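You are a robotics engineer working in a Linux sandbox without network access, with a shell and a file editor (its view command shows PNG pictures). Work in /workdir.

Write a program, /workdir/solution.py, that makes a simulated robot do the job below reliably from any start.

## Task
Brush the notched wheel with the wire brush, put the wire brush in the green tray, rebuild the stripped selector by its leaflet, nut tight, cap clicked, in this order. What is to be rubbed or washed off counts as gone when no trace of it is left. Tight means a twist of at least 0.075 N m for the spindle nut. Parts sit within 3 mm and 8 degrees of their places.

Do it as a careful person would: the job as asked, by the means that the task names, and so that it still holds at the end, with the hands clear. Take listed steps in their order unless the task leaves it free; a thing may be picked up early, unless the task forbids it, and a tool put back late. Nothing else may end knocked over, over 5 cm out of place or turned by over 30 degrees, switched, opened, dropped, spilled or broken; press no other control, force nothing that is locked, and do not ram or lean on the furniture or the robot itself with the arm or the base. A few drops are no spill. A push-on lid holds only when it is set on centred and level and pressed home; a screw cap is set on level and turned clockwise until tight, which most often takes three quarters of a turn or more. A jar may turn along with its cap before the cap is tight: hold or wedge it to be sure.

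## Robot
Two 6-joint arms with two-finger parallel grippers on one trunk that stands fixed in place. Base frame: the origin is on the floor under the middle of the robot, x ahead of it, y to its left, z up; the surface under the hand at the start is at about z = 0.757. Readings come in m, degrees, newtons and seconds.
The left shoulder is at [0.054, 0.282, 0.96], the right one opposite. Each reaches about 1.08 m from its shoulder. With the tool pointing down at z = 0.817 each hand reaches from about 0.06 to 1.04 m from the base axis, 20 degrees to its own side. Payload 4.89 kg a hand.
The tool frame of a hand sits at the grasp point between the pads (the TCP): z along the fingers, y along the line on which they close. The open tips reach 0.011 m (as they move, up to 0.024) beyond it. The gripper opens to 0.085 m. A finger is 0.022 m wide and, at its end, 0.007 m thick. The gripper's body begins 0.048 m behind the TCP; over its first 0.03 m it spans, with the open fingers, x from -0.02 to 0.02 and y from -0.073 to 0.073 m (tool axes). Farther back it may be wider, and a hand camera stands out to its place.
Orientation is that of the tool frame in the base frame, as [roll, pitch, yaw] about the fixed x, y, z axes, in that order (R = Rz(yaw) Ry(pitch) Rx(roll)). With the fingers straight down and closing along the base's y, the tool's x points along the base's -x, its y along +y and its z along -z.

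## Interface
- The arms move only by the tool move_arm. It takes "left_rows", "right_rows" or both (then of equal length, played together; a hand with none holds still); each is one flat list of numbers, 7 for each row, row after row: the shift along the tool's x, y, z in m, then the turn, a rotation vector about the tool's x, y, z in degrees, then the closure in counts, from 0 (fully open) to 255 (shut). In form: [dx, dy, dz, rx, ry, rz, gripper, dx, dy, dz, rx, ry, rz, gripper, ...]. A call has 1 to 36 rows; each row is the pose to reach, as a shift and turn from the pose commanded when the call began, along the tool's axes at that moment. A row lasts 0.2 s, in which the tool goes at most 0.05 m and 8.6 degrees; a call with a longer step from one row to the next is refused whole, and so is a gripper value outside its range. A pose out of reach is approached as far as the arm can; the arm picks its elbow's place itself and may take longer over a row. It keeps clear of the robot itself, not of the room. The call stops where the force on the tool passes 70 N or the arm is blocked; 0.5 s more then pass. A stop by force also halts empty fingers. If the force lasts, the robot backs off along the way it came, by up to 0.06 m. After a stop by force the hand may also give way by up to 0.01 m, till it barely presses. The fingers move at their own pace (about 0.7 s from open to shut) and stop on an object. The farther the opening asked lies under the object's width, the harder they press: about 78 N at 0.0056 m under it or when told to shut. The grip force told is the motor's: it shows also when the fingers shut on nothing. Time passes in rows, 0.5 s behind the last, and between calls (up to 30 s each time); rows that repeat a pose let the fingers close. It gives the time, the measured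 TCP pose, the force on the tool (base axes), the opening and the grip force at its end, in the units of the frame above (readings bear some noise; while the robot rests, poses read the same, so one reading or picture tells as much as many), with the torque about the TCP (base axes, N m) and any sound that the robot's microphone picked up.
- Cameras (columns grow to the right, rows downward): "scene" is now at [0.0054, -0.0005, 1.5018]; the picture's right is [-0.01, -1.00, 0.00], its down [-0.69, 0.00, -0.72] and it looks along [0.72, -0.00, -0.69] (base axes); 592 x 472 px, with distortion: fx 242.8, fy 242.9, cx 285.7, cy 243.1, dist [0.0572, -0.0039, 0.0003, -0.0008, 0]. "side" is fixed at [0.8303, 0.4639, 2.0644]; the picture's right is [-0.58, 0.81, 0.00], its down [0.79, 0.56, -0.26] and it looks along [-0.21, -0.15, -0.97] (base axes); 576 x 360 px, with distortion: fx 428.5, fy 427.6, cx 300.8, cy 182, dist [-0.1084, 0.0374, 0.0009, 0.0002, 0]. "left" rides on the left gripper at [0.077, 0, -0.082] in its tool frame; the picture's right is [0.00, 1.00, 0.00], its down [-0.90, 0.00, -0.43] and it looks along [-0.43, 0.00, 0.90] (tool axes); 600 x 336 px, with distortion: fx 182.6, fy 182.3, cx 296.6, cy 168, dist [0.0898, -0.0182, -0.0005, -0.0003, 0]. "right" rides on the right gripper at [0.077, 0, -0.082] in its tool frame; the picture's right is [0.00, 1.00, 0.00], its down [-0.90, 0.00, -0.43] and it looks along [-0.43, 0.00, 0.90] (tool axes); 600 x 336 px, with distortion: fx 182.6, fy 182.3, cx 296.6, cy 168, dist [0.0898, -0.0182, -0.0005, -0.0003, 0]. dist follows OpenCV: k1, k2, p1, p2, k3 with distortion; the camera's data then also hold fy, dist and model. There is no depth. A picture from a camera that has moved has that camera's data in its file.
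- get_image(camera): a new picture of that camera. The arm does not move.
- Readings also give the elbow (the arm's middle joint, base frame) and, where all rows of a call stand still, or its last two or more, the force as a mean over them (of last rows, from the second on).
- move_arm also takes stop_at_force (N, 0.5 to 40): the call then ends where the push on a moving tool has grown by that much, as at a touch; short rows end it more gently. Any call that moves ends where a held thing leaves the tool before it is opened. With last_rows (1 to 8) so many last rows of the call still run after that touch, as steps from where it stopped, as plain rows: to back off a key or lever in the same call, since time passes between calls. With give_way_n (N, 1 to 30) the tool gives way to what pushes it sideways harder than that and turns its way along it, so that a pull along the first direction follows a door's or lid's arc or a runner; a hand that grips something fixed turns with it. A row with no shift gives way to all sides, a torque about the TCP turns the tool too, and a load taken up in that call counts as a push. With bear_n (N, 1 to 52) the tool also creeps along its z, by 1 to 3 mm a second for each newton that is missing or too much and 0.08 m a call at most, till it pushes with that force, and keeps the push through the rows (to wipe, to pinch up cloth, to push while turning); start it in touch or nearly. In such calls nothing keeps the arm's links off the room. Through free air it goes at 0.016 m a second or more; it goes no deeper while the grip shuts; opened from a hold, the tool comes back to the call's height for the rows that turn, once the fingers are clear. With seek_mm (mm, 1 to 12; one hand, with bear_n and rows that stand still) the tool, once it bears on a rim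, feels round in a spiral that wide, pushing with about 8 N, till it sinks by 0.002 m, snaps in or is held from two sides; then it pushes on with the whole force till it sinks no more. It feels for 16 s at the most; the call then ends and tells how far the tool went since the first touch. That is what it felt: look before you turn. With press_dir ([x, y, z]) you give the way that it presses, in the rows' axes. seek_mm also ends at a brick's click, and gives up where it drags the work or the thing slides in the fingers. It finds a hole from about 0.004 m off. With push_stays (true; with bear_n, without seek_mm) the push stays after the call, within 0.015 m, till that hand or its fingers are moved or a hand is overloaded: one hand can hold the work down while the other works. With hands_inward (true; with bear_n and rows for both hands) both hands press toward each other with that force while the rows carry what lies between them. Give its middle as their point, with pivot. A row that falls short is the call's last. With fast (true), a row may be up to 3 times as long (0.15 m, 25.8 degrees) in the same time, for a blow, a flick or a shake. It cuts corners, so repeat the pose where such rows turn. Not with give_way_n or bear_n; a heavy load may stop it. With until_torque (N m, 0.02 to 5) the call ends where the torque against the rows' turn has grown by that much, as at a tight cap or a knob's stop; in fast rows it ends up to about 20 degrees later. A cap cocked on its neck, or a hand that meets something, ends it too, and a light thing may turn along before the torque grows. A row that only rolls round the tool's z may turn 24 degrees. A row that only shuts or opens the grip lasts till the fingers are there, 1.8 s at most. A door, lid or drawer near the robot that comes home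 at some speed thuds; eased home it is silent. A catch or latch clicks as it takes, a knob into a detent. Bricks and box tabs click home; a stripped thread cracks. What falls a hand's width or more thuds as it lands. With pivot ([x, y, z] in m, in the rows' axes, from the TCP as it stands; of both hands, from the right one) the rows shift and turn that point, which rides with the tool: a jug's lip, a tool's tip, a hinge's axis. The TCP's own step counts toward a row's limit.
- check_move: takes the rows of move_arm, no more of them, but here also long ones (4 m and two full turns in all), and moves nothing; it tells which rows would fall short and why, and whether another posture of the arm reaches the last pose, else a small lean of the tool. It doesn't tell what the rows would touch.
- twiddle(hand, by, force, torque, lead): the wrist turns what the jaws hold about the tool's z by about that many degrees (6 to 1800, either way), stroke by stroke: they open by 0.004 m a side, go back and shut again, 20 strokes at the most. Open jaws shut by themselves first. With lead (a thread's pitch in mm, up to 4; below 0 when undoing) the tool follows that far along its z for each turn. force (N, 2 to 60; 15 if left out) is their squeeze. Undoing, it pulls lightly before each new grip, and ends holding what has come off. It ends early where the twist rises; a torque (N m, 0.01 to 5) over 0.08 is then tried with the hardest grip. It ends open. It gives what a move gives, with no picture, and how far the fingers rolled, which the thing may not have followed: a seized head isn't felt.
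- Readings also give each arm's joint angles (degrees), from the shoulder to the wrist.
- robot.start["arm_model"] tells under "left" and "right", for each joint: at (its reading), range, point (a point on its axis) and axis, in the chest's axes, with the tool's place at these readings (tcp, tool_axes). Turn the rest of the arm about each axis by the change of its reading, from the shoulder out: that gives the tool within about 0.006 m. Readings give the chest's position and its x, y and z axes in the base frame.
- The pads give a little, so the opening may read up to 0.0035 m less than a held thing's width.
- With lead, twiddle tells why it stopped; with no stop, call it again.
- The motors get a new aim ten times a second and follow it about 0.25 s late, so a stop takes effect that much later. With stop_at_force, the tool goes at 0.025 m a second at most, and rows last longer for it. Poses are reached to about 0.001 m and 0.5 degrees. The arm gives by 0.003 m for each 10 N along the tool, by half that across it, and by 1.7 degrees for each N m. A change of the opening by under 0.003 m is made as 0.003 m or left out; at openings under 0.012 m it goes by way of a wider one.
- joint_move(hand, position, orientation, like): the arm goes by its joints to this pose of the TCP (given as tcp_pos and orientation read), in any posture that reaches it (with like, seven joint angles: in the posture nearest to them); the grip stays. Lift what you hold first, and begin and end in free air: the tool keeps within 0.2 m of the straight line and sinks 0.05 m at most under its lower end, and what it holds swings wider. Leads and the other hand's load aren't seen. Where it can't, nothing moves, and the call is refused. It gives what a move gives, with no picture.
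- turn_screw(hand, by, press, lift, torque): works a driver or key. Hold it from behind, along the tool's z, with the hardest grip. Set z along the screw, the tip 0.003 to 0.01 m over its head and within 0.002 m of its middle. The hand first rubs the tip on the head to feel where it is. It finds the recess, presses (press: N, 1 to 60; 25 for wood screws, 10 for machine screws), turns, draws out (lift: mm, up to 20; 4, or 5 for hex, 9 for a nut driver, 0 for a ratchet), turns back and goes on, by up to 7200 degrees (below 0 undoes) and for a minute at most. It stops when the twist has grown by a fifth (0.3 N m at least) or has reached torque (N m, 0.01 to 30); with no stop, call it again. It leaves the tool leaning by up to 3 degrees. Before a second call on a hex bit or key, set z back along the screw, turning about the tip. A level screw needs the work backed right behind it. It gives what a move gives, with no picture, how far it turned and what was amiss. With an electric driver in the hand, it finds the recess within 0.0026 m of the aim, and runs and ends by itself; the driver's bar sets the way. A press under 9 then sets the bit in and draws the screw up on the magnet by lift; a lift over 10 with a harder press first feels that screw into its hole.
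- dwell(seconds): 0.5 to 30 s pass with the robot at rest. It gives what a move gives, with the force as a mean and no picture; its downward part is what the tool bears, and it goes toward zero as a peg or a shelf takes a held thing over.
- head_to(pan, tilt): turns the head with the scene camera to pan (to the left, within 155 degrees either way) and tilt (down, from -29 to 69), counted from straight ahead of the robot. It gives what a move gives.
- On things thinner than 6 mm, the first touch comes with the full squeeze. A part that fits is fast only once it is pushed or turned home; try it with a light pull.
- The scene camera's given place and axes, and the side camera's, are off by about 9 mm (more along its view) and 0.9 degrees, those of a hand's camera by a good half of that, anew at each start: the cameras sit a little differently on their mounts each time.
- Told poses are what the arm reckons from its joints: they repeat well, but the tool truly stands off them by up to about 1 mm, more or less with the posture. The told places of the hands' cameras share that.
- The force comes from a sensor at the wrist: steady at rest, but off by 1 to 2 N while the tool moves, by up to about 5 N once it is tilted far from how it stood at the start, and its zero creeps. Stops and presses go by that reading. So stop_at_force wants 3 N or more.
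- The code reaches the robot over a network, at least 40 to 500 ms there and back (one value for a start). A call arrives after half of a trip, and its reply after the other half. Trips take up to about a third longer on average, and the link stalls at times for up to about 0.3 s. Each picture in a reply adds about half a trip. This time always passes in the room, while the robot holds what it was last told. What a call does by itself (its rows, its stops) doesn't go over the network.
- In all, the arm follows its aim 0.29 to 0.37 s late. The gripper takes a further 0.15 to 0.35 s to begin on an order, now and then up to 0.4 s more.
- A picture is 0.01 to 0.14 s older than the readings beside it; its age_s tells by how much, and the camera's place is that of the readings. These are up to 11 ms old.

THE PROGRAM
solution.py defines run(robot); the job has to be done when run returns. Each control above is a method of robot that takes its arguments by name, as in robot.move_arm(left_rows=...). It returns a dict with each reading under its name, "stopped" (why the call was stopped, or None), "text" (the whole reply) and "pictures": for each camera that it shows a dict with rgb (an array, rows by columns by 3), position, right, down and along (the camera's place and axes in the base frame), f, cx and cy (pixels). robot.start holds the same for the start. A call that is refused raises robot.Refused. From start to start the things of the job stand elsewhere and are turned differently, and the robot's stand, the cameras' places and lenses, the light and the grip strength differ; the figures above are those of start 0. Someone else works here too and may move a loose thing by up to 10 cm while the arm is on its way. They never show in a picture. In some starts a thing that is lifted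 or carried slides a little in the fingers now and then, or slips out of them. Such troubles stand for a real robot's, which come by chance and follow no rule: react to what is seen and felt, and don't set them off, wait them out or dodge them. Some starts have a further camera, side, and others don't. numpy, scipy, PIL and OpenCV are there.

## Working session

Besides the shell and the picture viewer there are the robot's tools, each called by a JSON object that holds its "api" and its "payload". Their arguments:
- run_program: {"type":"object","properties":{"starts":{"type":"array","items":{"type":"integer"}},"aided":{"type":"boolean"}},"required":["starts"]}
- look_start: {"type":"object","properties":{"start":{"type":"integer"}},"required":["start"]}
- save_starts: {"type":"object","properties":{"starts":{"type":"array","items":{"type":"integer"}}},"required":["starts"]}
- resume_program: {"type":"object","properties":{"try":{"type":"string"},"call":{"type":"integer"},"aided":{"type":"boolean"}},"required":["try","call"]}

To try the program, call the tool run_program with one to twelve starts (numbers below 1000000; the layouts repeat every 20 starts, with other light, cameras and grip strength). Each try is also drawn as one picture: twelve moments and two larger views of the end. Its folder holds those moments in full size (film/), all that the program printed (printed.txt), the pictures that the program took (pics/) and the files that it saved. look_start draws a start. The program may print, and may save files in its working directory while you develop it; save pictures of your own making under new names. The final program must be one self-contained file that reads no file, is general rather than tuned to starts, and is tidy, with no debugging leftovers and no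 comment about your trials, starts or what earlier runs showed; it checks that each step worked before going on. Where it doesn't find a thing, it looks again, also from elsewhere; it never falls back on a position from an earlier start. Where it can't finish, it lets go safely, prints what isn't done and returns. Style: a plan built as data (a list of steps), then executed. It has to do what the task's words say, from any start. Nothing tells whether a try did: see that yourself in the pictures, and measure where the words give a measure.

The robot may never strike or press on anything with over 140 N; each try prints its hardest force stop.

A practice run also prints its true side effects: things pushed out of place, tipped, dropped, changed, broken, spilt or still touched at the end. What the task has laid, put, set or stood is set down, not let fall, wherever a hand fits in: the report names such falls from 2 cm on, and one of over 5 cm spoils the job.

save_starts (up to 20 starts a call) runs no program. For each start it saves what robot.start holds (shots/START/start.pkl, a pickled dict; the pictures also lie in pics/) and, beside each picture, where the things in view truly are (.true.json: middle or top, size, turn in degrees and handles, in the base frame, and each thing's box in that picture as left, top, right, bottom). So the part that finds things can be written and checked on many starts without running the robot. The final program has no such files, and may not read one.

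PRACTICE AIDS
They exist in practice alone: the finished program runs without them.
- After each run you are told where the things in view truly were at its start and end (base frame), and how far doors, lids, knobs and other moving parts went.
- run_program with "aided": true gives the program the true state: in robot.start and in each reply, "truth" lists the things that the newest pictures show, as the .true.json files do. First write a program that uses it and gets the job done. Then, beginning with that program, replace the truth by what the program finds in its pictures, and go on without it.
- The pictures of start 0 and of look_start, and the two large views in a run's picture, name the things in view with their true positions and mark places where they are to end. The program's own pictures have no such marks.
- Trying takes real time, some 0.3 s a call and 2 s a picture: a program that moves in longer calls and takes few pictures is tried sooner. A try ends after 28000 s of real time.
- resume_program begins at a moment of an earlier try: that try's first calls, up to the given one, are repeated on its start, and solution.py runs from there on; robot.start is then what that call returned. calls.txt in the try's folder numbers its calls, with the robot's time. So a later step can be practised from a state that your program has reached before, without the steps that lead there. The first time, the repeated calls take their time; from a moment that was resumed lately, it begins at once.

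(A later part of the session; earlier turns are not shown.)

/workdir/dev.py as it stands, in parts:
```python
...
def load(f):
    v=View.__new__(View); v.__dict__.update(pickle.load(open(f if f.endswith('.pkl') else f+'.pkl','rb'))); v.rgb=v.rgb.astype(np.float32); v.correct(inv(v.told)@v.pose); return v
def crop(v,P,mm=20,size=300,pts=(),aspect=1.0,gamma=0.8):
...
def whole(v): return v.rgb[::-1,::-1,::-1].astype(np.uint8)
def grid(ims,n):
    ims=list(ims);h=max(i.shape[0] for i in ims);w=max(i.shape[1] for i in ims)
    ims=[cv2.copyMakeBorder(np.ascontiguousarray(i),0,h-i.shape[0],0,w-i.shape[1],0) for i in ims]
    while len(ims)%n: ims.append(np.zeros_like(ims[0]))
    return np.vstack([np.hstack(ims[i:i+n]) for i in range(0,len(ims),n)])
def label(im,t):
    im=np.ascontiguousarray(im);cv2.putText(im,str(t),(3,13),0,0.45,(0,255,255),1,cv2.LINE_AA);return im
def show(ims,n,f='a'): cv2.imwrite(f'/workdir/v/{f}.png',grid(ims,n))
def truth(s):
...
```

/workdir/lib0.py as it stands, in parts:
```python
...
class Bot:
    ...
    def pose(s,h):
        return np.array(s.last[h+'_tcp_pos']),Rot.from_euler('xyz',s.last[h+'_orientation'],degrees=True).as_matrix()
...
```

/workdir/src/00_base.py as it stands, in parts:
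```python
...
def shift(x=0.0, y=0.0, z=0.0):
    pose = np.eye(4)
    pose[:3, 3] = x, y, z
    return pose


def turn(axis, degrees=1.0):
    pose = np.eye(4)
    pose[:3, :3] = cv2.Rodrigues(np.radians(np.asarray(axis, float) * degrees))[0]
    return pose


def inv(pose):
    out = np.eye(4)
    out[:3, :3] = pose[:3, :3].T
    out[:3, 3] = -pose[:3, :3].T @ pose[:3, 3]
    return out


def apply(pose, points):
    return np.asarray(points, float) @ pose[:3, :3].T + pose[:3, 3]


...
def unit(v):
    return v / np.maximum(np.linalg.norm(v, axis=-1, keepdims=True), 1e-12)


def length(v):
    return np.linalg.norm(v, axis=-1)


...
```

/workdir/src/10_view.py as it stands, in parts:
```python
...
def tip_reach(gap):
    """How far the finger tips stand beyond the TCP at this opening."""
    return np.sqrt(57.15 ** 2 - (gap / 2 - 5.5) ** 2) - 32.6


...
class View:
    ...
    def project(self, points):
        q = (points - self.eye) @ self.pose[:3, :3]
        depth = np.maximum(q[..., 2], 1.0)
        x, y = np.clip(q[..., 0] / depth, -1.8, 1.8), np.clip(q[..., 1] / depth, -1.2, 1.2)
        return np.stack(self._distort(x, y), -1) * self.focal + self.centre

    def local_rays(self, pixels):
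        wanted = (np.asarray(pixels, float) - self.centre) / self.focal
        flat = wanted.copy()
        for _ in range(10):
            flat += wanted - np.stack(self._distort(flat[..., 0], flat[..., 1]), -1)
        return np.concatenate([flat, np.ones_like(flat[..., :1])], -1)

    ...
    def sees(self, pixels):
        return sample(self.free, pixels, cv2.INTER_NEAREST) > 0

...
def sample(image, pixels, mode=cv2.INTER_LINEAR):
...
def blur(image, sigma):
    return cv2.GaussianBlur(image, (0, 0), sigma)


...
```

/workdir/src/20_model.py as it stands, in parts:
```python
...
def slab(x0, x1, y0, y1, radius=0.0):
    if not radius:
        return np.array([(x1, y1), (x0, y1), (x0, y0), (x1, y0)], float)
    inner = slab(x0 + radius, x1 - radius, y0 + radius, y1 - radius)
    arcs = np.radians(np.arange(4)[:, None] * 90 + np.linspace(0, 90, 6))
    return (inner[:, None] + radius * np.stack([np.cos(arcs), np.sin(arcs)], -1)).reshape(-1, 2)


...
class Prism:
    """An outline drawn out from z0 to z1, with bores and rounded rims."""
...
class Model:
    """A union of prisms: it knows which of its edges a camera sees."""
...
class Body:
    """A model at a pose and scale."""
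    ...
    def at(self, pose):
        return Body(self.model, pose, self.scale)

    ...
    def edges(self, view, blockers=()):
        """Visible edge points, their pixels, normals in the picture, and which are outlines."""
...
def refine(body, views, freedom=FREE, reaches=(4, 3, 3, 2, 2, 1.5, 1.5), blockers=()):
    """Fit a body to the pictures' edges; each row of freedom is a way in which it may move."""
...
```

{"api": "run_program", "payload": {"starts": [100,101,102,103,104,105,106,107,108,109]}}

```text
start 100: the program ran to its end; ended at 101 s after 67 calls; force stops 0; side effects: none; picture: runs/018_start100/film.png
truly, at the start (base frame, m): wire brush middle [0.933, -0.044, 0.772], turned 99.0 degrees; notched wheel middle [0.73, 0.054, 0.783], turned 92.0 degrees; green tray top [0.682, -0.328, 0.761], turned -81.0 degrees; shift arm middle [0.591, 0.217, 0.776], turned 29.0 degrees; selector spindle middle [0.74, -0.026, 0.799], turned -88.0 degrees; lever spring middle [0.659, 0.444, 0.773], turned 132.0 degrees; detent lever middle [0.751, 0.412, 0.772], turned -177.0 degrees; brass shoe middle [0.598, 0.114, 0.771], turned 14.0 degrees; cable adjuster middle [0.63, -0.026, 0.772], turned 2.0 degrees; cable adjuster middle [0.632, -0.09, 0.772], turned 2.0 degrees; spindle nut middle [0.658, 0.345, 0.771], turned 174.0 degrees; black pivot cap middle [0.731, 0.367, 0.771], turned 23.0 degrees; green tray middle [0.682, -0.328, 0.764], turned -81.0 degrees; selector housing middle [0.723, 0.183, 0.811], turned -88.0 degrees; selector parts board middle [0.677, 0.171, 0.771], turned -88.0 degrees; piston middle [0.615, -0.541, 0.787], turned -58.0 degrees
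truly, at the end (base frame, m): wire brush middle [0.933, -0.044, 0.772], turned 99.0 degrees; notched wheel middle [0.73, 0.054, 0.783], turned 92.0 degrees; green tray top [0.682, -0.328, 0.761], turned -81.0 degrees; shift arm middle [0.591, 0.217, 0.776], turned 29.0 degrees; selector spindle middle [0.74, -0.026, 0.799], turned -88.0 degrees; detent lever middle [0.751, 0.412, 0.772], turned -177.0 degrees; brass shoe middle [0.598, 0.114, 0.771], turned 14.0 degrees; cable adjuster middle [0.63, -0.026, 0.772], turned 2.0 degrees; cable adjuster middle [0.632, -0.09, 0.772], turned 2.0 degrees; spindle nut middle [0.658, 0.345, 0.771], turned 174.0 degrees; black pivot cap middle [0.731, 0.367, 0.771], turned 23.0 degrees; piston middle [0.615, -0.541, 0.787], turned -58.0 degrees; green tray middle [0.682, -0.328, 0.764], turned -81.0 degrees; stator plate middle [0.603, -0.627, 0.767], turned -78.0 degrees
truly, parts that move: selector wheel turns from -36 (shut) to 36 (open) degrees: 0 at the start, 0 to 0 on the way, 0 at the end; roller lever turns from 0 (shut) to 18 (open) degrees: 0 at the start, 0 to 0 on the way, 0 at the end; degreaser spray trigger turns from 0 (shut) to 20 (open) degrees: -0 at the start, -0 to -0 on the way, -0 at the end

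start 101: the program ran to its end; ended at 98 s after 67 calls; force stops 0; side effects: none; picture: runs/018_start101/film.png
truly, at the start (base frame, m): wire brush middle [0.915, -0.22, 0.78], turned 59.0 degrees; notched wheel middle [0.773, -0.078, 0.791], turned 81.0 degrees; green tray top [0.685, -0.463, 0.769], turned -92.0 degrees; shift arm middle [0.643, -0.041, 0.783], turned -79.0 degrees; selector spindle middle [0.767, -0.157, 0.806], turned -99.0 degrees; lever spring middle [0.873, 0.13, 0.772], turned 13.0 degrees; detent lever middle [0.79, 0.373, 0.771], turned 1.0 degrees; brass shoe middle [0.702, 0.086, 0.779], turned -58.0 degrees; cable adjuster middle [0.661, -0.135, 0.78], turned -9.0 degrees; cable adjuster middle [0.651, -0.198, 0.78], turned -9.0 degrees; spindle nut middle [0.832, 0.187, 0.779], turned 10.0 degrees; black pivot cap middle [0.795, 0.251, 0.779], turned -45.0 degrees; green tray middle [0.685, -0.463, 0.772], turned -92.0 degrees; piston middle [0.545, -0.641, 0.794], turned -69.0 degrees; selector parts board middle [0.745, 0.046, 0.779], turned -99.0 degrees; selector housing middle [0.791, 0.049, 0.818], turned -99.0 degrees
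truly, at the end (base frame, m): wire brush middle [0.915, -0.22, 0.78], turned 59.0 degrees; notched wheel middle [0.773, -0.078, 0.791], turned 81.0 degrees; green tray top [0.685, -0.463, 0.769], turned -92.0 degrees; shift arm middle [0.643, -0.041, 0.783], turned -79.0 degrees; selector spindle middle [0.767, -0.157, 0.806], turned -99.0 degrees; lever spring middle [0.873, 0.13, 0.772], turned 13.0 degrees; detent lever middle [0.79, 0.373, 0.771], turned 1.0 degrees; brass shoe middle [0.702, 0.086, 0.779], turned -58.0 degrees; cable adjuster middle [0.661, -0.135, 0.78], turned -9.0 degrees; cable adjuster middle [0.651, -0.198, 0.78], turned -9.0 degrees; spindle nut middle [0.832, 0.187, 0.779], turned 10.0 degrees; black pivot cap middle [0.795, 0.251, 0.779], turned -45.0 degrees; piston middle [0.545, -0.641, 0.794], turned -69.0 degrees; green tray middle [0.685, -0.463, 0.772], turned -92.0 degrees; stator plate middle [0.517, -0.723, 0.775], turned -89.0 degrees
truly, parts that move: selector wheel turns from -36 (shut) to 36 (open) degrees: 0 at the start, 0 to 0 on the way, 0 at the end; roller lever turns from 0 (shut) to 18 (open) degrees: 0.1 at the start, 0.1 to 0.1 on the way, 0.1 at the end; lever roller turns from 0 (shut) to 360 (open) degrees: 0.2 at the start, 0.2 to 0.2 on the way, 0.2 at the end

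start 102: the program ran to its end; ended at 127 s after 67 calls; force stops 0; side effects: none; picture: runs/018_start102/film.png
truly, at the start (base frame, m): wire brush middle [0.889, -0.198, 0.771], turned 148.0 degrees; notched wheel middle [0.672, 0.014, 0.782], turned 84.0 degrees; green tray top [0.608, -0.346, 0.761], turned -79.0 degrees; shift arm middle [0.574, 0.184, 0.775], turned -50.0 degrees; selector spindle middle [0.67, -0.064, 0.797], turned -96.0 degrees; lever spring middle [0.519, 0.012, 0.763], turned -20.0 degrees; detent lever middle [0.753, 0.313, 0.771], turned 158.0 degrees; brass shoe middle [0.561, 0.441, 0.762], turned 166.0 degrees; cable adjuster middle [0.565, -0.048, 0.771], turned -6.0 degrees; cable adjuster middle [0.558, -0.11, 0.771], turned -6.0 degrees; spindle nut middle [0.658, 0.292, 0.77], turned 146.0 degrees; black pivot cap middle [0.643, 0.373, 0.77], turned 65.0 degrees; green tray middle [0.608, -0.346, 0.763], turned -79.0 degrees; selector housing middle [0.684, 0.139, 0.809], turned -96.0 degrees; selector parts board middle [0.639, 0.134, 0.77], turned -96.0 degrees; selector wheel middle [0.929, 0.323, 0.805], turned to 0.0 degrees (shut -36.0, open 36.0)
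truly, at the end (base frame, m): wire brush middle [0.889, -0.198, 0.771], turned 148.0 degrees; notched wheel middle [0.672, 0.014, 0.782], turned 84.0 degrees; green tray top [0.608, -0.346, 0.761], turned -79.0 degrees; shift arm middle [0.574, 0.184, 0.775], turned -50.0 degrees; selector spindle middle [0.67, -0.064, 0.797], turned -96.0 degrees; lever spring middle [0.519, 0.012, 0.763], turned -20.0 degrees; detent lever middle [0.753, 0.313, 0.771], turned 158.0 degrees; cable adjuster middle [0.565, -0.048, 0.771], turned -6.0 degrees; cable adjuster middle [0.558, -0.11, 0.771], turned -6.0 degrees; spindle nut middle [0.658, 0.292, 0.77], turned 146.0 degrees; piston middle [0.47, -0.562, 0.786], turned -66.0 degrees; green tray middle [0.608, -0.346, 0.763], turned -79.0 degrees; stator plate middle [0.445, -0.644, 0.767], turned -86.0 degrees
truly, parts that move: selector wheel turns from -36 (shut) to 36 (open) degrees: 0 at the start, 0 to 0 on the way, 0 at the end; roller lever turns from 0 (shut) to 18 (open) degrees: 0.1 at the start, 0.1 to 0.1 on the way, 0.1 at the end; lever roller turns from 0 (shut) to 360 (open) degrees: 0.2 at the start, 0.2 to 0.2 on the way, 0.2 at the end; degreaser spray trigger turns from 0 (shut) to 20 (open) degrees: -0 at the start, -0 to -0 on the way, -0 at the end

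start 103: the program ran to its end; ended at 103 s after 67 calls; force stops 0; side effects: none; picture: runs/018_start103/film.png
truly, at the start (base frame, m): wire brush middle [0.929, -0.037, 0.771], turned 17.0 degrees; notched wheel middle [0.735, 0.131, 0.782], turned 90.0 degrees; green tray top [0.693, -0.242, 0.761], turned -77.0 degrees; shift arm middle [0.585, 0.364, 0.77], turned -176.0 degrees; selector spindle middle [0.742, 0.055, 0.797], turned -90.0 degrees; lever spring middle [0.797, 0.45, 0.764], turned -85.0 degrees; detent lever middle [0.574, 0.242, 0.765], turned -165.0 degrees; brass shoe middle [0.63, 0.26, 0.771], turned 89.0 degrees; cable adjuster middle [0.638, 0.06, 0.771], turned 0.0 degrees; cable adjuster middle [0.637, -0.001, 0.771], turned 0.0 degrees; spindle nut middle [0.671, 0.335, 0.77], turned 129.0 degrees; black pivot cap middle [0.691, 0.421, 0.771], turned -155.0 degrees; green tray middle [0.693, -0.242, 0.764], turned -77.0 degrees; selector housing middle [0.734, 0.254, 0.809], turned -90.0 degrees; piston middle [0.599, -0.465, 0.787], turned -60.0 degrees; selector parts board middle [0.69, 0.245, 0.771], turned -90.0 degrees
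truly, at the end (base frame, m): wire brush middle [0.929, -0.037, 0.771], turned 17.0 degrees; notched wheel middle [0.735, 0.131, 0.782], turned 90.0 degrees; green tray top [0.693, -0.242, 0.761], turned -77.0 degrees; shift arm middle [0.585, 0.364, 0.77], turned -176.0 degrees; selector spindle middle [0.742, 0.055, 0.797], turned -90.0 degrees; lever spring middle [0.797, 0.45, 0.764], turned -85.0 degrees; detent lever middle [0.574, 0.242, 0.765], turned -165.0 degrees; brass shoe middle [0.63, 0.26, 0.771], turned 89.0 degrees; cable adjuster middle [0.638, 0.06, 0.771], turned 0.0 degrees; cable adjuster middle [0.637, -0.001, 0.771], turned 0.0 degrees; spindle nut middle [0.671, 0.335, 0.77], turned 129.0 degrees; black pivot cap middle [0.691, 0.421, 0.771], turned -155.0 degrees; piston middle [0.599, -0.465, 0.787], turned -60.0 degrees; green tray middle [0.693, -0.242, 0.764], turned -77.0 degrees; stator plate middle [0.584, -0.55, 0.767], turned -80.0 degrees
truly, parts that move: selector wheel turns from -36 (shut) to 36 (open) degrees: 0 at the start, 0 to 0 on the way, 0 at the end; roller lever turns from 0 (shut) to 18 (open) degrees: 0 at the start, 0 to 0 on the way, 0 at the end; degreaser spray trigger turns from 0 (shut) to 20 (open) degrees: -0 at the start, -0 to -0 on the way, -0 at the end

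start 104: the program ran to its end; ended at 90 s after 67 calls; force stops 0; side effects: none; picture: runs/018_start104/film.png
truly, at the start (base frame, m): wire brush middle [1.028, -0.02, 0.78], turned -151.0 degrees; notched wheel middle [0.751, 0.076, 0.79], turned 103.0 degrees; green tray top [0.818, -0.356, 0.769], turned -78.0 degrees; shift arm middle [0.616, 0.059, 0.783], turned -102.0 degrees; selector spindle middle [0.774, 0.003, 0.805], turned -77.0 degrees; lever spring middle [0.537, 0.295, 0.772], turned -75.0 degrees; detent lever middle [0.518, 0.359, 0.771], turned 66.0 degrees; brass shoe middle [0.677, 0.328, 0.779], turned 158.0 degrees; cable adjuster middle [0.671, -0.015, 0.779], turned 13.0 degrees; cable adjuster middle [0.684, -0.075, 0.779], turned 13.0 degrees; spindle nut middle [0.652, 0.289, 0.779], turned 124.0 degrees; black pivot cap middle [0.588, 0.32, 0.779], turned 55.0 degrees; selector housing middle [0.722, 0.196, 0.817], turned -77.0 degrees; selector parts board middle [0.681, 0.177, 0.779], turned -77.0 degrees; selector wheel middle [0.894, 0.451, 0.813], turned to 0.0 degrees (shut -36.0, open 36.0); green tray middle [0.818, -0.356, 0.772], turned -78.0 degrees
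truly, at the end (base frame, m): wire brush middle [1.028, -0.02, 0.78], turned -151.0 degrees; notched wheel middle [0.751, 0.076, 0.79], turned 103.0 degrees; green tray top [0.818, -0.356, 0.769], turned -78.0 degrees; shift arm middle [0.616, 0.059, 0.783], turned -102.0 degrees; selector spindle middle [0.774, 0.003, 0.805], turned -77.0 degrees; lever spring middle [0.537, 0.295, 0.772], turned -75.0 degrees; detent lever middle [0.518, 0.359, 0.771], turned 66.0 degrees; brass shoe middle [0.677, 0.328, 0.779], turned 158.0 degrees; cable adjuster middle [0.671, -0.015, 0.779], turned 13.0 degrees; cable adjuster middle [0.684, -0.075, 0.779], turned 13.0 degrees; spindle nut middle [0.652, 0.289, 0.779], turned 124.0 degrees; black pivot cap middle [0.588, 0.32, 0.779], turned 55.0 degrees; piston middle [0.749, -0.535, 0.797], turned -47.0 degrees; green tray middle [0.818, -0.356, 0.772], turned -78.0 degrees; stator plate middle [0.753, -0.621, 0.776], turned -67.0 degrees
truly, parts that move: selector wheel turns from -36 (shut) to 36 (open) degrees: 0 at the start, 0 to 0 on the way, 0 at the end; roller lever turns from 0 (shut) to 18 (open) degrees: 0 at the start, 0 to 0 on the way, 0 at the end

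start 105: the program ran to its end; ended at 66 s after 50 calls; force stops 0; side effects: none; picture: runs/018_start105/film.png
truly, at the start (base frame, m): wire brush middle [0.866, -0.458, 0.778], turned 141.0 degrees; notched wheel middle [0.732, -0.193, 0.789], turned 78.0 degrees; green tray top [0.608, -0.547, 0.768], turned -99.0 degrees; shift arm middle [0.64, -0.132, 0.782], turned 73.0 degrees; selector spindle middle [0.723, -0.267, 0.803], turned -102.0 degrees; lever spring middle [0.848, 0.213, 0.771], turned 177.0 degrees; detent lever middle [0.75, 0.233, 0.77], turned 111.0 degrees; brass shoe middle [0.808, 0.092, 0.778], turned -76.0 degrees; cable adjuster middle [0.624, -0.242, 0.778], turned -12.0 degrees; cable adjuster middle [0.612, -0.3, 0.778], turned -12.0 degrees; spindle nut middle [0.758, 0.084, 0.777], turned 136.0 degrees; black pivot cap middle [0.784, 0.134, 0.778], turned -44.0 degrees; green tray middle [0.608, -0.547, 0.771], turned -99.0 degrees; piston middle [0.475, -0.751, 0.795], turned -72.0 degrees; selector parts board middle [0.712, -0.075, 0.778], turned -102.0 degrees
truly, at the end (base frame, m): wire brush middle [0.866, -0.458, 0.778], turned 141.0 degrees; notched wheel middle [0.732, -0.193, 0.789], turned 78.0 degrees; green tray top [0.608, -0.547, 0.768], turned -99.0 degrees; shift arm middle [0.64, -0.132, 0.782], turned 73.0 degrees; selector spindle middle [0.723, -0.267, 0.803], turned -102.0 degrees; lever spring middle [0.848, 0.213, 0.771], turned 177.0 degrees; detent lever middle [0.75, 0.233, 0.77], turned 111.0 degrees; brass shoe middle [0.808, 0.092, 0.778], turned -76.0 degrees; cable adjuster middle [0.624, -0.242, 0.778], turned -12.0 degrees; cable adjuster middle [0.612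, -0.3, 0.778], turned -12.0 degrees; spindle nut middle [0.758, 0.084, 0.777], turned 136.0 degrees; black pivot cap middle [0.784, 0.134, 0.778], turned -44.0 degrees; green tray middle [0.608, -0.547, 0.771], turned -99.0 degrees; selector parts board middle [0.712, -0.075, 0.778], turned -102.0 degrees; selector housing middle [0.756, -0.075, 0.815], turned -102.0 degrees
truly, parts that move: selector wheel turns from -36 (shut) to 36 (open) degrees: 0 at the start, 0 to 0 on the way, 0 at the end; roller lever turns from 0 (shut) to 18 (open) degrees: 0 at the start, 0 to 0 on the way, 0 at the end

start 106: the program ran to its end; ended at 102 s after 67 calls; force stops 0; side effects: none; picture: runs/018_start106/film.png
truly, at the start (base frame, m): wire brush middle [0.887, -0.159, 0.775], turned 88.0 degrees; notched wheel middle [0.65, -0.074, 0.778], turned 93.0 degrees; green tray top [0.617, -0.386, 0.765], turned -88.0 degrees; shift arm middle [0.599, 0.117, 0.779], turned 108.0 degrees; selector spindle middle [0.708, -0.073, 0.801], turned -94.0 degrees; lever spring middle [0.741, 0.006, 0.776], turned 180.0 degrees; detent lever middle [0.771, 0.332, 0.775], turned 141.0 degrees; brass shoe middle [0.672, 0.226, 0.774], turned -152.0 degrees; cable adjuster middle [0.604, -0.062, 0.775], turned -4.0 degrees; cable adjuster middle [0.6, -0.124, 0.775], turned -4.0 degrees; spindle nut middle [0.668, 0.278, 0.774], turned -48.0 degrees; black pivot cap middle [0.701, 0.314, 0.774], turned -57.0 degrees; selector housing middle [0.712, 0.127, 0.812], turned -94.0 degrees; selector parts board middle [0.668, 0.12, 0.774], turned -94.0 degrees; green tray middle [0.617, -0.386, 0.768], turned -88.0 degrees
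truly, at the end (base frame, m): wire brush middle [0.887, -0.159, 0.775], turned 88.0 degrees; notched wheel middle [0.65, -0.074, 0.778], turned 93.0 degrees; green tray top [0.617, -0.386, 0.765], turned -88.0 degrees; shift arm middle [0.599, 0.117, 0.779], turned 108.0 degrees; selector spindle middle [0.708, -0.073, 0.801], turned -94.0 degrees; lever spring middle [0.741, 0.006, 0.776], turned 180.0 degrees; detent lever middle [0.771, 0.332, 0.775], turned 141.0 degrees; brass shoe middle [0.672, 0.226, 0.774], turned -152.0 degrees; cable adjuster middle [0.604, -0.062, 0.775], turned -4.0 degrees; cable adjuster middle [0.6, -0.124, 0.775], turned -4.0 degrees; spindle nut middle [0.668, 0.278, 0.774], turned -48.0 degrees; black pivot cap middle [0.701, 0.314, 0.774], turned -57.0 degrees; piston middle [0.533, -0.583, 0.791], turned -64.0 degrees; green tray middle [0.617, -0.386, 0.768], turned -88.0 degrees; stator plate middle [0.513, -0.666, 0.771], turned -84.0 degrees
truly, parts that move: selector wheel turns from -36 (shut) to 36 (open) degrees: 0 at the start, 0 to 0 on the way, 0 at the end; roller lever turns from 0 (shut) to 18 (open) degrees: 0.1 at the start, 0.1 to 0.1 on the way, 0.1 at the end; degreaser spray trigger turns from 0 (shut) to 20 (open) degrees: -0 at the start, -0 to -0 on the way, -0 at the end

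start 107: the program ran to its end; ended at 113 s after 67 calls; force stops 0; side effects: none; picture: runs/018_start107/film.png
truly, at the start (base frame, m): wire brush middle [0.911, -0.253, 0.764], turned 69.0 degrees; notched wheel middle [0.766, -0.145, 0.775], turned -81.0 degrees; green tray top [0.655, -0.495, 0.754], turned -97.0 degrees; shift arm middle [0.715, -0.296, 0.768], turned 168.0 degrees; selector spindle middle [0.748, -0.205, 0.79], turned -97.0 degrees; lever spring middle [0.681, -0.175, 0.765], turned -111.0 degrees; detent lever middle [0.66, 0.053, 0.764], turned 77.0 degrees; brass shoe middle [0.674, 0.245, 0.763], turned 89.0 degrees; cable adjuster middle [0.645, -0.189, 0.764], turned -7.0 degrees; cable adjuster middle [0.638, -0.25, 0.764], turned -7.0 degrees; spindle nut middle [0.694, 0.152, 0.763], turned 143.0 degrees; black pivot cap middle [0.672, 0.192, 0.763], turned -96.0 degrees; green tray middle [0.655, -0.495, 0.757], turned -97.0 degrees; selector housing middle [0.763, -0.005, 0.802], turned -97.0 degrees; selector parts board middle [0.718, -0.01, 0.763], turned -97.0 degrees; piston middle [0.548, -0.705, 0.782], turned -67.0 degrees
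truly, at the end (base frame, m): wire brush middle [0.911, -0.253, 0.764], turned 69.0 degrees; notched wheel middle [0.766, -0.145, 0.775], turned -81.0 degrees; green tray top [0.655, -0.495, 0.754], turned -97.0 degrees; shift arm middle [0.715, -0.296, 0.768], turned 168.0 degrees; selector spindle middle [0.748, -0.205, 0.79], turned -97.0 degrees; lever spring middle [0.681, -0.175, 0.765], turned -111.0 degrees; detent lever middle [0.66, 0.053, 0.764], turned 77.0 degrees; cable adjuster middle [0.645, -0.189, 0.764], turned -7.0 degrees; cable adjuster middle [0.638, -0.25, 0.764], turned -7.0 degrees; spindle nut middle [0.694, 0.152, 0.763], turned 143.0 degrees; piston middle [0.548, -0.705, 0.782], turned -67.0 degrees; green tray middle [0.655, -0.495, 0.757], turned -97.0 degrees; stator plate middle [0.523, -0.788, 0.76], turned -87.0 degrees
truly, parts that move: selector wheel turns from -36 (shut) to 36 (open) degrees: 0 at the start, 0 to 0 on the way, 0 at the end; roller lever turns from 0 (shut) to 18 (open) degrees: 0.1 at the start, 0.1 to 0.1 on the way, 0.1 at the end; lever roller turns from 0 (shut) to 360 (open) degrees: 0.2 at the start, 0.2 to 0.2 on the way, 0.2 at the end

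start 108: the program ran to its end; ended at 97 s after 67 calls; force stops 0; side effects: none; picture: runs/018_start108/film.png
truly, at the start (base frame, m): wire brush middle [0.792, 0.027, 0.781], turned 78.0 degrees; notched wheel middle [0.575, 0.127, 0.789], turned 1.0 degrees; green tray top [0.556, -0.259, 0.77], turned -81.0 degrees; shift arm middle [0.47, 0.031, 0.779], turned -19.0 degrees; selector spindle middle [0.641, 0.053, 0.807], turned -87.0 degrees; lever spring middle [0.65, 0.38, 0.781], turned 97.0 degrees; detent lever middle [0.47, 0.217, 0.775], turned -45.0 degrees; brass shoe middle [0.571, 0.447, 0.78], turned -89.0 degrees; cable adjuster middle [0.533, 0.051, 0.78], turned 3.0 degrees; cable adjuster middle [0.537, -0.013, 0.78], turned 3.0 degrees; spindle nut middle [0.553, 0.326, 0.779], turned -169.0 degrees; black pivot cap middle [0.508, 0.433, 0.78], turned -148.0 degrees; green tray middle [0.556, -0.259, 0.773], turned -81.0 degrees; selector housing middle [0.619, 0.258, 0.819], turned -87.0 degrees; selector parts board middle [0.575, 0.245, 0.78], turned -87.0 degrees; selector wheel middle [0.829, 0.481, 0.813], turned to 0.0 degrees (shut -36.0, open 36.0)
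truly, at the end (base frame, m): wire brush middle [0.792, 0.027, 0.781], turned 78.0 degrees; notched wheel middle [0.575, 0.127, 0.789], turned 1.0 degrees; green tray top [0.556, -0.259, 0.77], turned -81.0 degrees; shift arm middle [0.47, 0.031, 0.779], turned -19.0 degrees; selector spindle middle [0.641, 0.053, 0.807], turned -87.0 degrees; detent lever middle [0.47, 0.217, 0.775], turned -45.0 degrees; brass shoe middle [0.571, 0.447, 0.78], turned -89.0 degrees; cable adjuster middle [0.533, 0.051, 0.78], turned 3.0 degrees; cable adjuster middle [0.537, -0.013, 0.78], turned 3.0 degrees; spindle nut middle [0.553, 0.326, 0.779], turned -169.0 degrees; black pivot cap middle [0.508, 0.433, 0.78], turned -148.0 degrees; piston middle [0.528, -0.469, 0.794], turned -57.0 degrees; green tray middle [0.556, -0.259, 0.773], turned -81.0 degrees; stator plate middle [0.519, -0.555, 0.777], turned -77.0 degrees
truly, parts that move: selector wheel turns from -36 (shut) to 36 (open) degrees: 0 at the start, 0 to 0 on the way, 0 at the end; roller lever turns from 0 (shut) to 18 (open) degrees: 0.1 at the start, 0.1 to 0.1 on the way, 0.1 at the end; lever roller turns from 0 (shut) to 360 (open) degrees: 0.1 at the start, 0.1 to 0.1 on the way, 0.1 at the end; degreaser spray trigger turns from 0 (shut) to 20 (open) degrees: -0 at the start, -0 to -0 on the way, -0 at the end

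start 109: the program ran to its end; ended at 91 s after 67 calls; force stops 0; side effects: none; picture: runs/018_start109/film.png
truly, at the start (base frame, m): wire brush middle [0.824, -0.085, 0.767], turned -175.0 degrees; notched wheel middle [0.694, 0.069, 0.771], turned 161.0 degrees; green tray top [0.539, -0.298, 0.757], turned -104.0 degrees; shift arm middle [0.63, 0.364, 0.77], turned -28.0 degrees; selector spindle middle [0.639, -0.004, 0.792], turned -94.0 degrees; lever spring middle [0.7, 0.364, 0.768], turned 2.0 degrees; detent lever middle [0.723, 0.496, 0.758], turned 134.0 degrees; brass shoe middle [0.63, 0.477, 0.766], turned -53.0 degrees; cable adjuster middle [0.536, 0.008, 0.767], turned -4.0 degrees; cable adjuster middle [0.532, -0.053, 0.767], turned -4.0 degrees; spindle nut middle [0.642, 0.299, 0.766], turned 154.0 degrees; black pivot cap middle [0.558, 0.335, 0.766], turned 76.0 degrees; selector housing middle [0.645, 0.194, 0.804], turned -94.0 degrees; selector parts board middle [0.601, 0.188, 0.766], turned -94.0 degrees; green tray middle [0.539, -0.298, 0.76], turned -104.0 degrees; selector wheel middle [0.884, 0.388, 0.797], turned to 0.0 degrees (shut -36.0, open 36.0)
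truly, at the end (base frame, m): wire brush middle [0.824, -0.085, 0.767], turned -175.0 degrees; notched wheel middle [0.694, 0.069, 0.771], turned 161.0 degrees; green tray top [0.539, -0.298, 0.757], turned -104.0 degrees; shift arm middle [0.63, 0.364, 0.77], turned -28.0 degrees; selector spindle middle [0.639, -0.004, 0.792], turned -94.0 degrees; lever spring middle [0.7, 0.364, 0.768], turned 2.0 degrees; detent lever middle [0.723, 0.496, 0.758], turned 134.0 degrees; brass shoe middle [0.63, 0.477, 0.766], turned -53.0 degrees; cable adjuster middle [0.536, 0.008, 0.767], turned -4.0 degrees; cable adjuster middle [0.532, -0.053, 0.767], turned -4.0 degrees; spindle nut middle [0.642, 0.299, 0.766], turned 154.0 degrees; black pivot cap middle [0.558, 0.335, 0.766], turned 76.0 degrees; piston middle [0.461, -0.514, 0.782], turned -64.0 degrees; green tray middle [0.539, -0.298, 0.76], turned -104.0 degrees; stator plate middle [0.44, -0.598, 0.763], turned 96.0 degrees
truly, parts that move: selector wheel turns from -36 (shut) to 36 (open) degrees: 0 at the start, 0 to 0 on the way, 0 at the end; roller lever turns from 0 (shut) to 18 (open) degrees: 0 at the start, 0 to 0 on the way, 0 at the end; degreaser spray trigger turns from 0 (shut) to 20 (open) degrees: -0 at the start, -0 to -0 on the way, -0 at the end
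```

```bash
cd /workdir; for d in runs/018*; do echo $d $(cut -c1-200 $d/log.txt); done
```

```text
runs/018_start100 left [-3.75 -7.46 -2.42] [-0.01 0.16 0.03] 758.2011866899752 right [ 0.79 -2.53 9.12] [ 0.08 -0.16 0.25] 757.2477504481966 right 5 [ 8.2 -44.2 0.13] right hand out of reach, approached as far as the arm can: row 2 (row 2: joint 3 at its end (1 is at the shoulder); short by 0.012 m and 0.0 degrees)
runs/018_start101 left [ 1.04 -8.07 4.81] [-0.28 0.18 -0.28] 764.8987977562791 left 9 [13.55 97.06 -1.3 ] left hand out of reach, approached as far as the arm can: row 2 (row 2: joint 3 at its end (1 is at the shoulder); short by 0.033 m and 0.0 degrees) right [2.13 3.05 4.1 ] [-0.36 -0.16 0.18] 765.1556917028654
runs/018_start102 left [ 0.08 0.68 11.21] [-0.34 0.08 -0.69] 757.0709068795895 right [ 0.67 -1.27 5.95] [-0.2 0.28 -0.48] 756.9130708565655
runs/018_start103 left [ 0.34 -0.73 -3.37] [ 0.14 -0.1 0.36] 757.9898065143075 right [ 0.17 -1.48 4.4 ] [0.14 0.21 0.45] 757.5110132481394 right 4 [ -6.4 -45.2 -0.23] right hand out of reach, approached as far as the arm can: row 2 (row 2: joint 3 at its end (1 is at the shoulder); short by 0.012 m and 0.0 degrees) right 5 [ 11.9 -140.1 0.47] right hand out of reach, approached as far as the arm can: row 1 (row 1: joint 3 at its end (1 is at the shoulder); short by 0.031 m and 0.0 degrees)
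runs/018_start104 left [ 2.5 -2.29 -7.71] [-0.23 -0. 0.03] 765.6089197218354 right [ 2.66 -1.82 -9.26] [0.43 0.16 0.64] 765.4662696499003 right 3 [-40.73 -84.57 -12.19] right hand out of reach, approached as far as the arm can: row 2 (row 2: joint 3 at its end (1 is at the shoulder); short by 0.033 m and 2.0 degrees) right 4 [ -28.82 -172.67 -11.59] right hand out of reach, approached as far as the arm can: row 1 (row 1: joint 3 at its end (1 is at the shoulder); short by 0.026 m and 1.0 degrees) right 5 [ 8.94 -257.22 -0.79] right hand out of reach, approached as far as the arm can: row 1 (row 1: joint 3 at its end (1 is at the shoulder); short by 0.029 m and 0.0 degrees)
runs/018_start105 left [ 1.23 -1.39 1.79] [ 0.11 0.59 -0.18] 764.3034460481203 left 8 [16.03 82.58 0.1 ] left hand out of reach, approached as far as the arm can: row 2 (row 2: joint 3 at its end (1 is at the shoulder); short by 0.02 m and 0.0 degrees) left 9 [ 40.66 205.54 -0.2 ] left hand out of reach, approached as far as the arm can: row 1 (row 1: joint 3 at its end (1 is at the shoulder); short by 0.03 m and 0.0 degrees) no cal
runs/018_start106 left [ 1.51 -4.25 -4.88] [-0.14 0.42 0.27] 760.8772988105887 right [ 3.05 0.07 -10.87] [-0.28 -0.42 -0.3 ] 760.7356284652197
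runs/018_start107 left [2.08 1.34 5.35] [-0.09 -0.51 -0.36] 749.9699718251312 left 9 [ 13.51 128.74 0.33] left hand out of reach, approached as far as the arm can: row 1 (row 1: joint 3 at its end (1 is at the shoulder); short by 0.032 m and 0.0 degrees) right [4.56 0.26 1.44] [ 0.48 -0.09 -0.1 ] 749.8685087771543
runs/018_start108 left [ 0.63 1.45 11.16] [-0.57 0.87 -0.35] 766.3120297366232 right [ 6.25 -2.12 -5.05] [-0.66 -0.16 -0.46] 766.4758438833505
runs/018_start109 left [ 1.94 -3.03 19.62] [0.07 0.75 0.06] 752.9661999513099 right [ 4.9 -0.41 1.41] [-0.22 0.25 0.31] 753.5802460533904
```

```bash
cd /workdir && cat > t.py <<'E'
from dev import *
def pads(gap):
    t=tip_reach(gap);h=gap/2
    return Model([Prism(slab(-11,11,*sorted((s*h,s*(h+7)))),t-37.5,t) for s in(1,-1)],1.0,0.6)
ims=[]
for s in range(100,110):
  for h in 'lr':
    v=load(f'runs/018_start{s}/c{h}3');b=Body(pads(85),v.tool);Rt=v.tool[:3,:3]
    b2=refine(b,[v],np.array([np.r_[3*Rt[:,i],0,0,0,0] for i in range(3)]))
    print(s,h,(inv(v.tool)@b2.pose)[:3,3],(inv(v.tool)@v.pose)[:3,3],v.focal,v.centre)
    if s in(100,109,105): ims.append(label(crop(v,apply(v.tool,[0,45,-5]),28,300,[b.edges(v)[0]]),f'{s}{h}'))
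a=grid(ims,6)
b=grid([cv2.resize(whole(load(f'runs/018_start105/cr{i}')),None,fx=.5,fy=.5) for i in range(6)],6)
cv2.imwrite('v/a.png',np.vstack([a,b]))
E
python3 t.py
```

```text
100 l [0. 0. 0.] [ 84.13  -4.95 -81.59] [182.6 182.3] [296.35 167.75]
100 r [0. 0. 0.] [ 76.11  -0.72 -72.49] [182.6 182.3] [296.35 167.75]
101 l [0. 0. 0.] [ 82.08   0.05 -74.72] [182.6 182.3] [296.35 167.75]
101 r [0. 0. 0.] [ 72.89   0.63 -79.21] [182.6 182.3] [296.35 167.75]
102 l [0. 0. 0.] [ 71.35  -0.87 -72.9 ] [182.6 182.3] [296.35 167.75]
102 r [0. 0. 0.] [ 75.94  -0.5  -75.32] [182.6 182.3] [296.35 167.75]
103 l [0. 0. 0.] [ 79.    -0.8  -85.46] [182.6 182.3] [296.35 167.75]
103 r [0. 0. 0.] [ 76.99  -1.55 -77.03] [182.6 182.3] [296.35 167.75]
104 l [0. 0. 0.] [ 82.35   0.96 -88.9 ] [182.6 182.3] [296.35 167.75]
104 r [0. 0. 0.] [ 83.39   1.23 -89.14] [182.6 182.3] [296.35 167.75]
105 l [0. 0. 0.] [ 77.22   0.17 -80.56] [182.6 182.3] [296.35 167.75]
105 r [0. 0. 0.] [  47.92    1.68 -130.42] [182.6 182.3] [296.35 167.75]
106 l [0. 0. 0.] [ 82.     0.09 -85.84] [182.6 182.3] [296.35 167.75]
106 r [0. 0. 0.] [ 82.64   1.82 -92.22] [182.6 182.3] [296.35 167.75]
107 l [0. 0. 0.] [ 73.02   1.16 -78.52] [182.6 182.3] [296.35 167.75]
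107 r [0. 0. 0.] [ 76.57   3.5  -80.41] [182.6 182.3] [296.35 167.75]
108 l [0. 0. 0.] [ 70.81  -0.73 -73.59] [182.6 182.3] [296.35 167.75]
108 r [0. 0. 0.] [ 81.63   4.76 -85.49] [182.6 182.3] [296.35 167.75]
109 l [0. 0. 0.] [ 70.96   0.6  -63.79] [182.6 182.3] [296.35 167.75]
109 r [0. 0. 0.] [ 77.56   3.54 -80.23] [182.6 182.3] [296.35 167.75]
```

View /workdir/v/a.png

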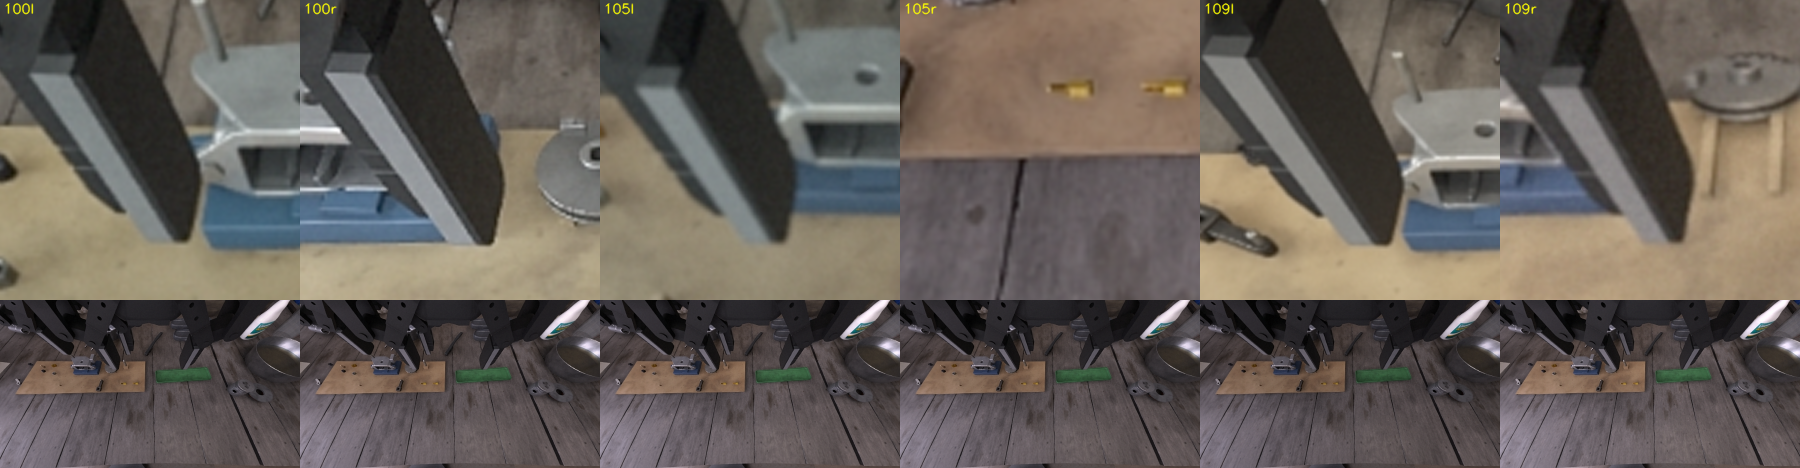

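```bash
cd /workdir && cat > t.py <<'E'
from dev import *
def pads(gap):
    t=tip_reach(gap);h=gap/2
    return Model([Prism(slab(-11,11,*sorted((s*h,s*(h+7.3)))),t-37.5,t) for s in(1,-1)],1.0,0.6)
ims=[];M=pads(85)
for s in range(100,110):
  for h in 'lr':
    if (s,h)==(105,'r'): continue
    vs=[load(f'runs/018_start{s}/c{h}{i}') for i in range(6)]
    for v in vs: v.free[:]=1; v.pose=inv(v.tool)@v.pose; v.eye=v.pose[:3,3]
    b=Body(M,np.eye(4))
    b2=refine(b,vs,np.eye(7)[:3]*3)
    print(s,h,b2.pose[:3,3],end=' | ')
    if s in(100,109,105): ims.append(label(crop(v,[0,45,-5],28,300,[b.edges(v)[0]]),f'{s}{h}'))
show(ims,6)
E
python3 t.py
```

```text
100 l [-0.77 -0.01 -0.18] | 100 r [-0.68 -0.12  0.36] | 101 l [ 0.09  0.64 -0.63] | 101 r [-0.15  0.12  0.55] | 102 l [-0.14  0.29 -0.36] | 102 r [-0.29 -0.2   0.17] | 103 l [ 0.1  -0.44  0.55] | 103 r [-0.37 -0.37  0.23] | 104 l [ 0.09 -0.3  -0.54] | 104 r [-0.01 -0.24  0.17] | 105 l [-0.25  0.12  0.5 ] | 106 l [-0.33 -0.38  0.03] | 106 r [0.06 0.12 0.24] | 107 l [-0.2   0.   -0.32] | 107 r [-0.38  0.1   0.06] | 108 l [-0.14  0.32 -1.07] | 108 r [-0.36  0.08  0.81] | 109 l [-0.36  0.19 -0.61] | 109 r [-0.2   0.17  0.24] | 
```

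View /workdir/v/a.png

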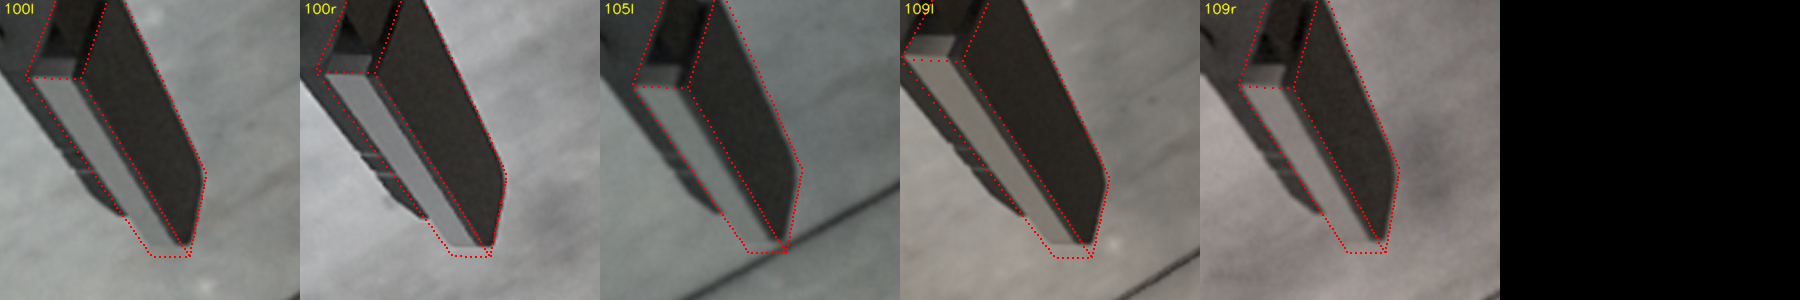

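```bash
cd /workdir
cat > src/32_clutter.py <<'E'
def depth_points(view, others):
    """A point in space for every second pixel (NaN where unsure), by sweeping through depths."""
    def grey(v):
        return blur(np.log(v.rgb.mean(2) + 20), 1.0)

    def mean(image):
        return cv2.blur(image, (5, 5))

    pixels = np.stack(np.meshgrid(*[np.arange(0, n, 2) for n in view.free.shape[::-1]]), -1)
    rays = unit(view.local_rays(pixels) @ view.pose[:3, :3].T)
    here = sample(grey(view), pixels) - 4
    spread = mean(here ** 2) - mean(here) ** 2
    greys = [grey(other) - 4 for other in others]
    nearness = np.linspace(1 / 800, 1 / 130, 90)
    fits = np.zeros((len(nearness), len(others)) + here.shape, np.float32)
    coarse = cv2.resize(rays, None, fx=0.25, fy=0.25, interpolation=cv2.INTER_AREA)
    for (i, near), (j, other) in itertools.product(enumerate(nearness), enumerate(others)):
        there = cv2.resize(other.project(view.eye + coarse / near).astype(np.float32), here.shape[::-1])
        warped = sample(greys[j], there)
        both = mean(here * warped) - mean(here) * mean(warped)
        fits[i, j] = other.sees(there) * 2 * both / (spread + mean(warped ** 2) - mean(warped) ** 2 + 1e-4)
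    fits = np.sort(fits, 1)[:, -2:].mean(1)
    best = fits.argmax(0)
    rival = np.where(np.abs(np.arange(len(fits))[:, None, None] - best) > 4, fits, 0).max(0)
    sure = (fits.max(0) > 0.7) & (1 - fits.max(0) < 0.7 * (1 - rival)) & view.sees(pixels)
    return np.where(sure[..., None], view.eye + rays / nearness[best][..., None], np.nan)


def clutter_points(views):
    """Points on whatever stands about, on which several views of one camera agree."""
    clouds = []
    for view in views:
        others = sorted((v for v in views if length(v.eye - view.eye) > 40), key=lambda v: length(v.eye - view.eye))
        clouds.append(depth_points(view, others[:4]).astype(np.float32))
    points = np.vstack([cloud[np.isfinite(cloud[..., 0])] for cloud in clouds])
    agree, deny = 0, 0
    for view, cloud in zip(views, clouds):
        pixels, distance = view.project(points), length(points - view.eye)
        beyond = np.where(view.sees(pixels), length(sample(cloud, pixels / 2, cv2.INTER_NEAREST) - view.eye) / distance, 0)
        agree += np.abs(beyond - 1) < 0.025
        deny += beyond > 1.12
    return points[(agree >= 3) & (deny < agree - 1)]


E
cat >> dev.py <<'E'
def TB(s):
    h=truth(s)['housing'];return shift(*h['c'][:2],h['foot_top_z'][0]*1000)@turn(Z,h['yaw'])@shift(0,-1.5,0)
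def views(s,pat='s*'): return [load(f) for f in sorted(glob.glob(sorted(glob.glob(f'/workdir/runs/*_start{s}'))[-1]+f'/{pat}.pkl')) if 'cal.pkl' not in f]
E
cat > t.py <<'E'
from dev import *
ims=[]
for s in (100,103,108,109):
    t=time.time();P=np.vstack([clutter_points(views(s,p)) for p in('sl*','sr*')]);print(len(P),time.time()-t)
    q=apply(inv(TB(s)),P);H=np.full((200,380),-30.)
    i=((q[:,0]+750)/4).astype(int);j=((450-q[:,1])/4).astype(int);k=(i>=0)&(i<380)&(j>=0)&(j<200);np.maximum.at(H,(j[k],i[k]),q[k,2])
    im=cv2.applyColorMap((np.sqrt((H+15).clip(0,320)/320)*255).astype(np.uint8),cv2.COLORMAP_TURBO);im[H==-30]=0
    im=cv2.resize(im,None,fx=2,fy=2,interpolation=0);cv2.rectangle(im,(225,197),(535,297),(255,255,255));ims.append(label(im,s))
show(ims,2)
E
python3 t.py
```

```text
196486 15.65059494972229
155178 16.061375856399536
160228 15.131775140762329
151795 15.345909118652344
```

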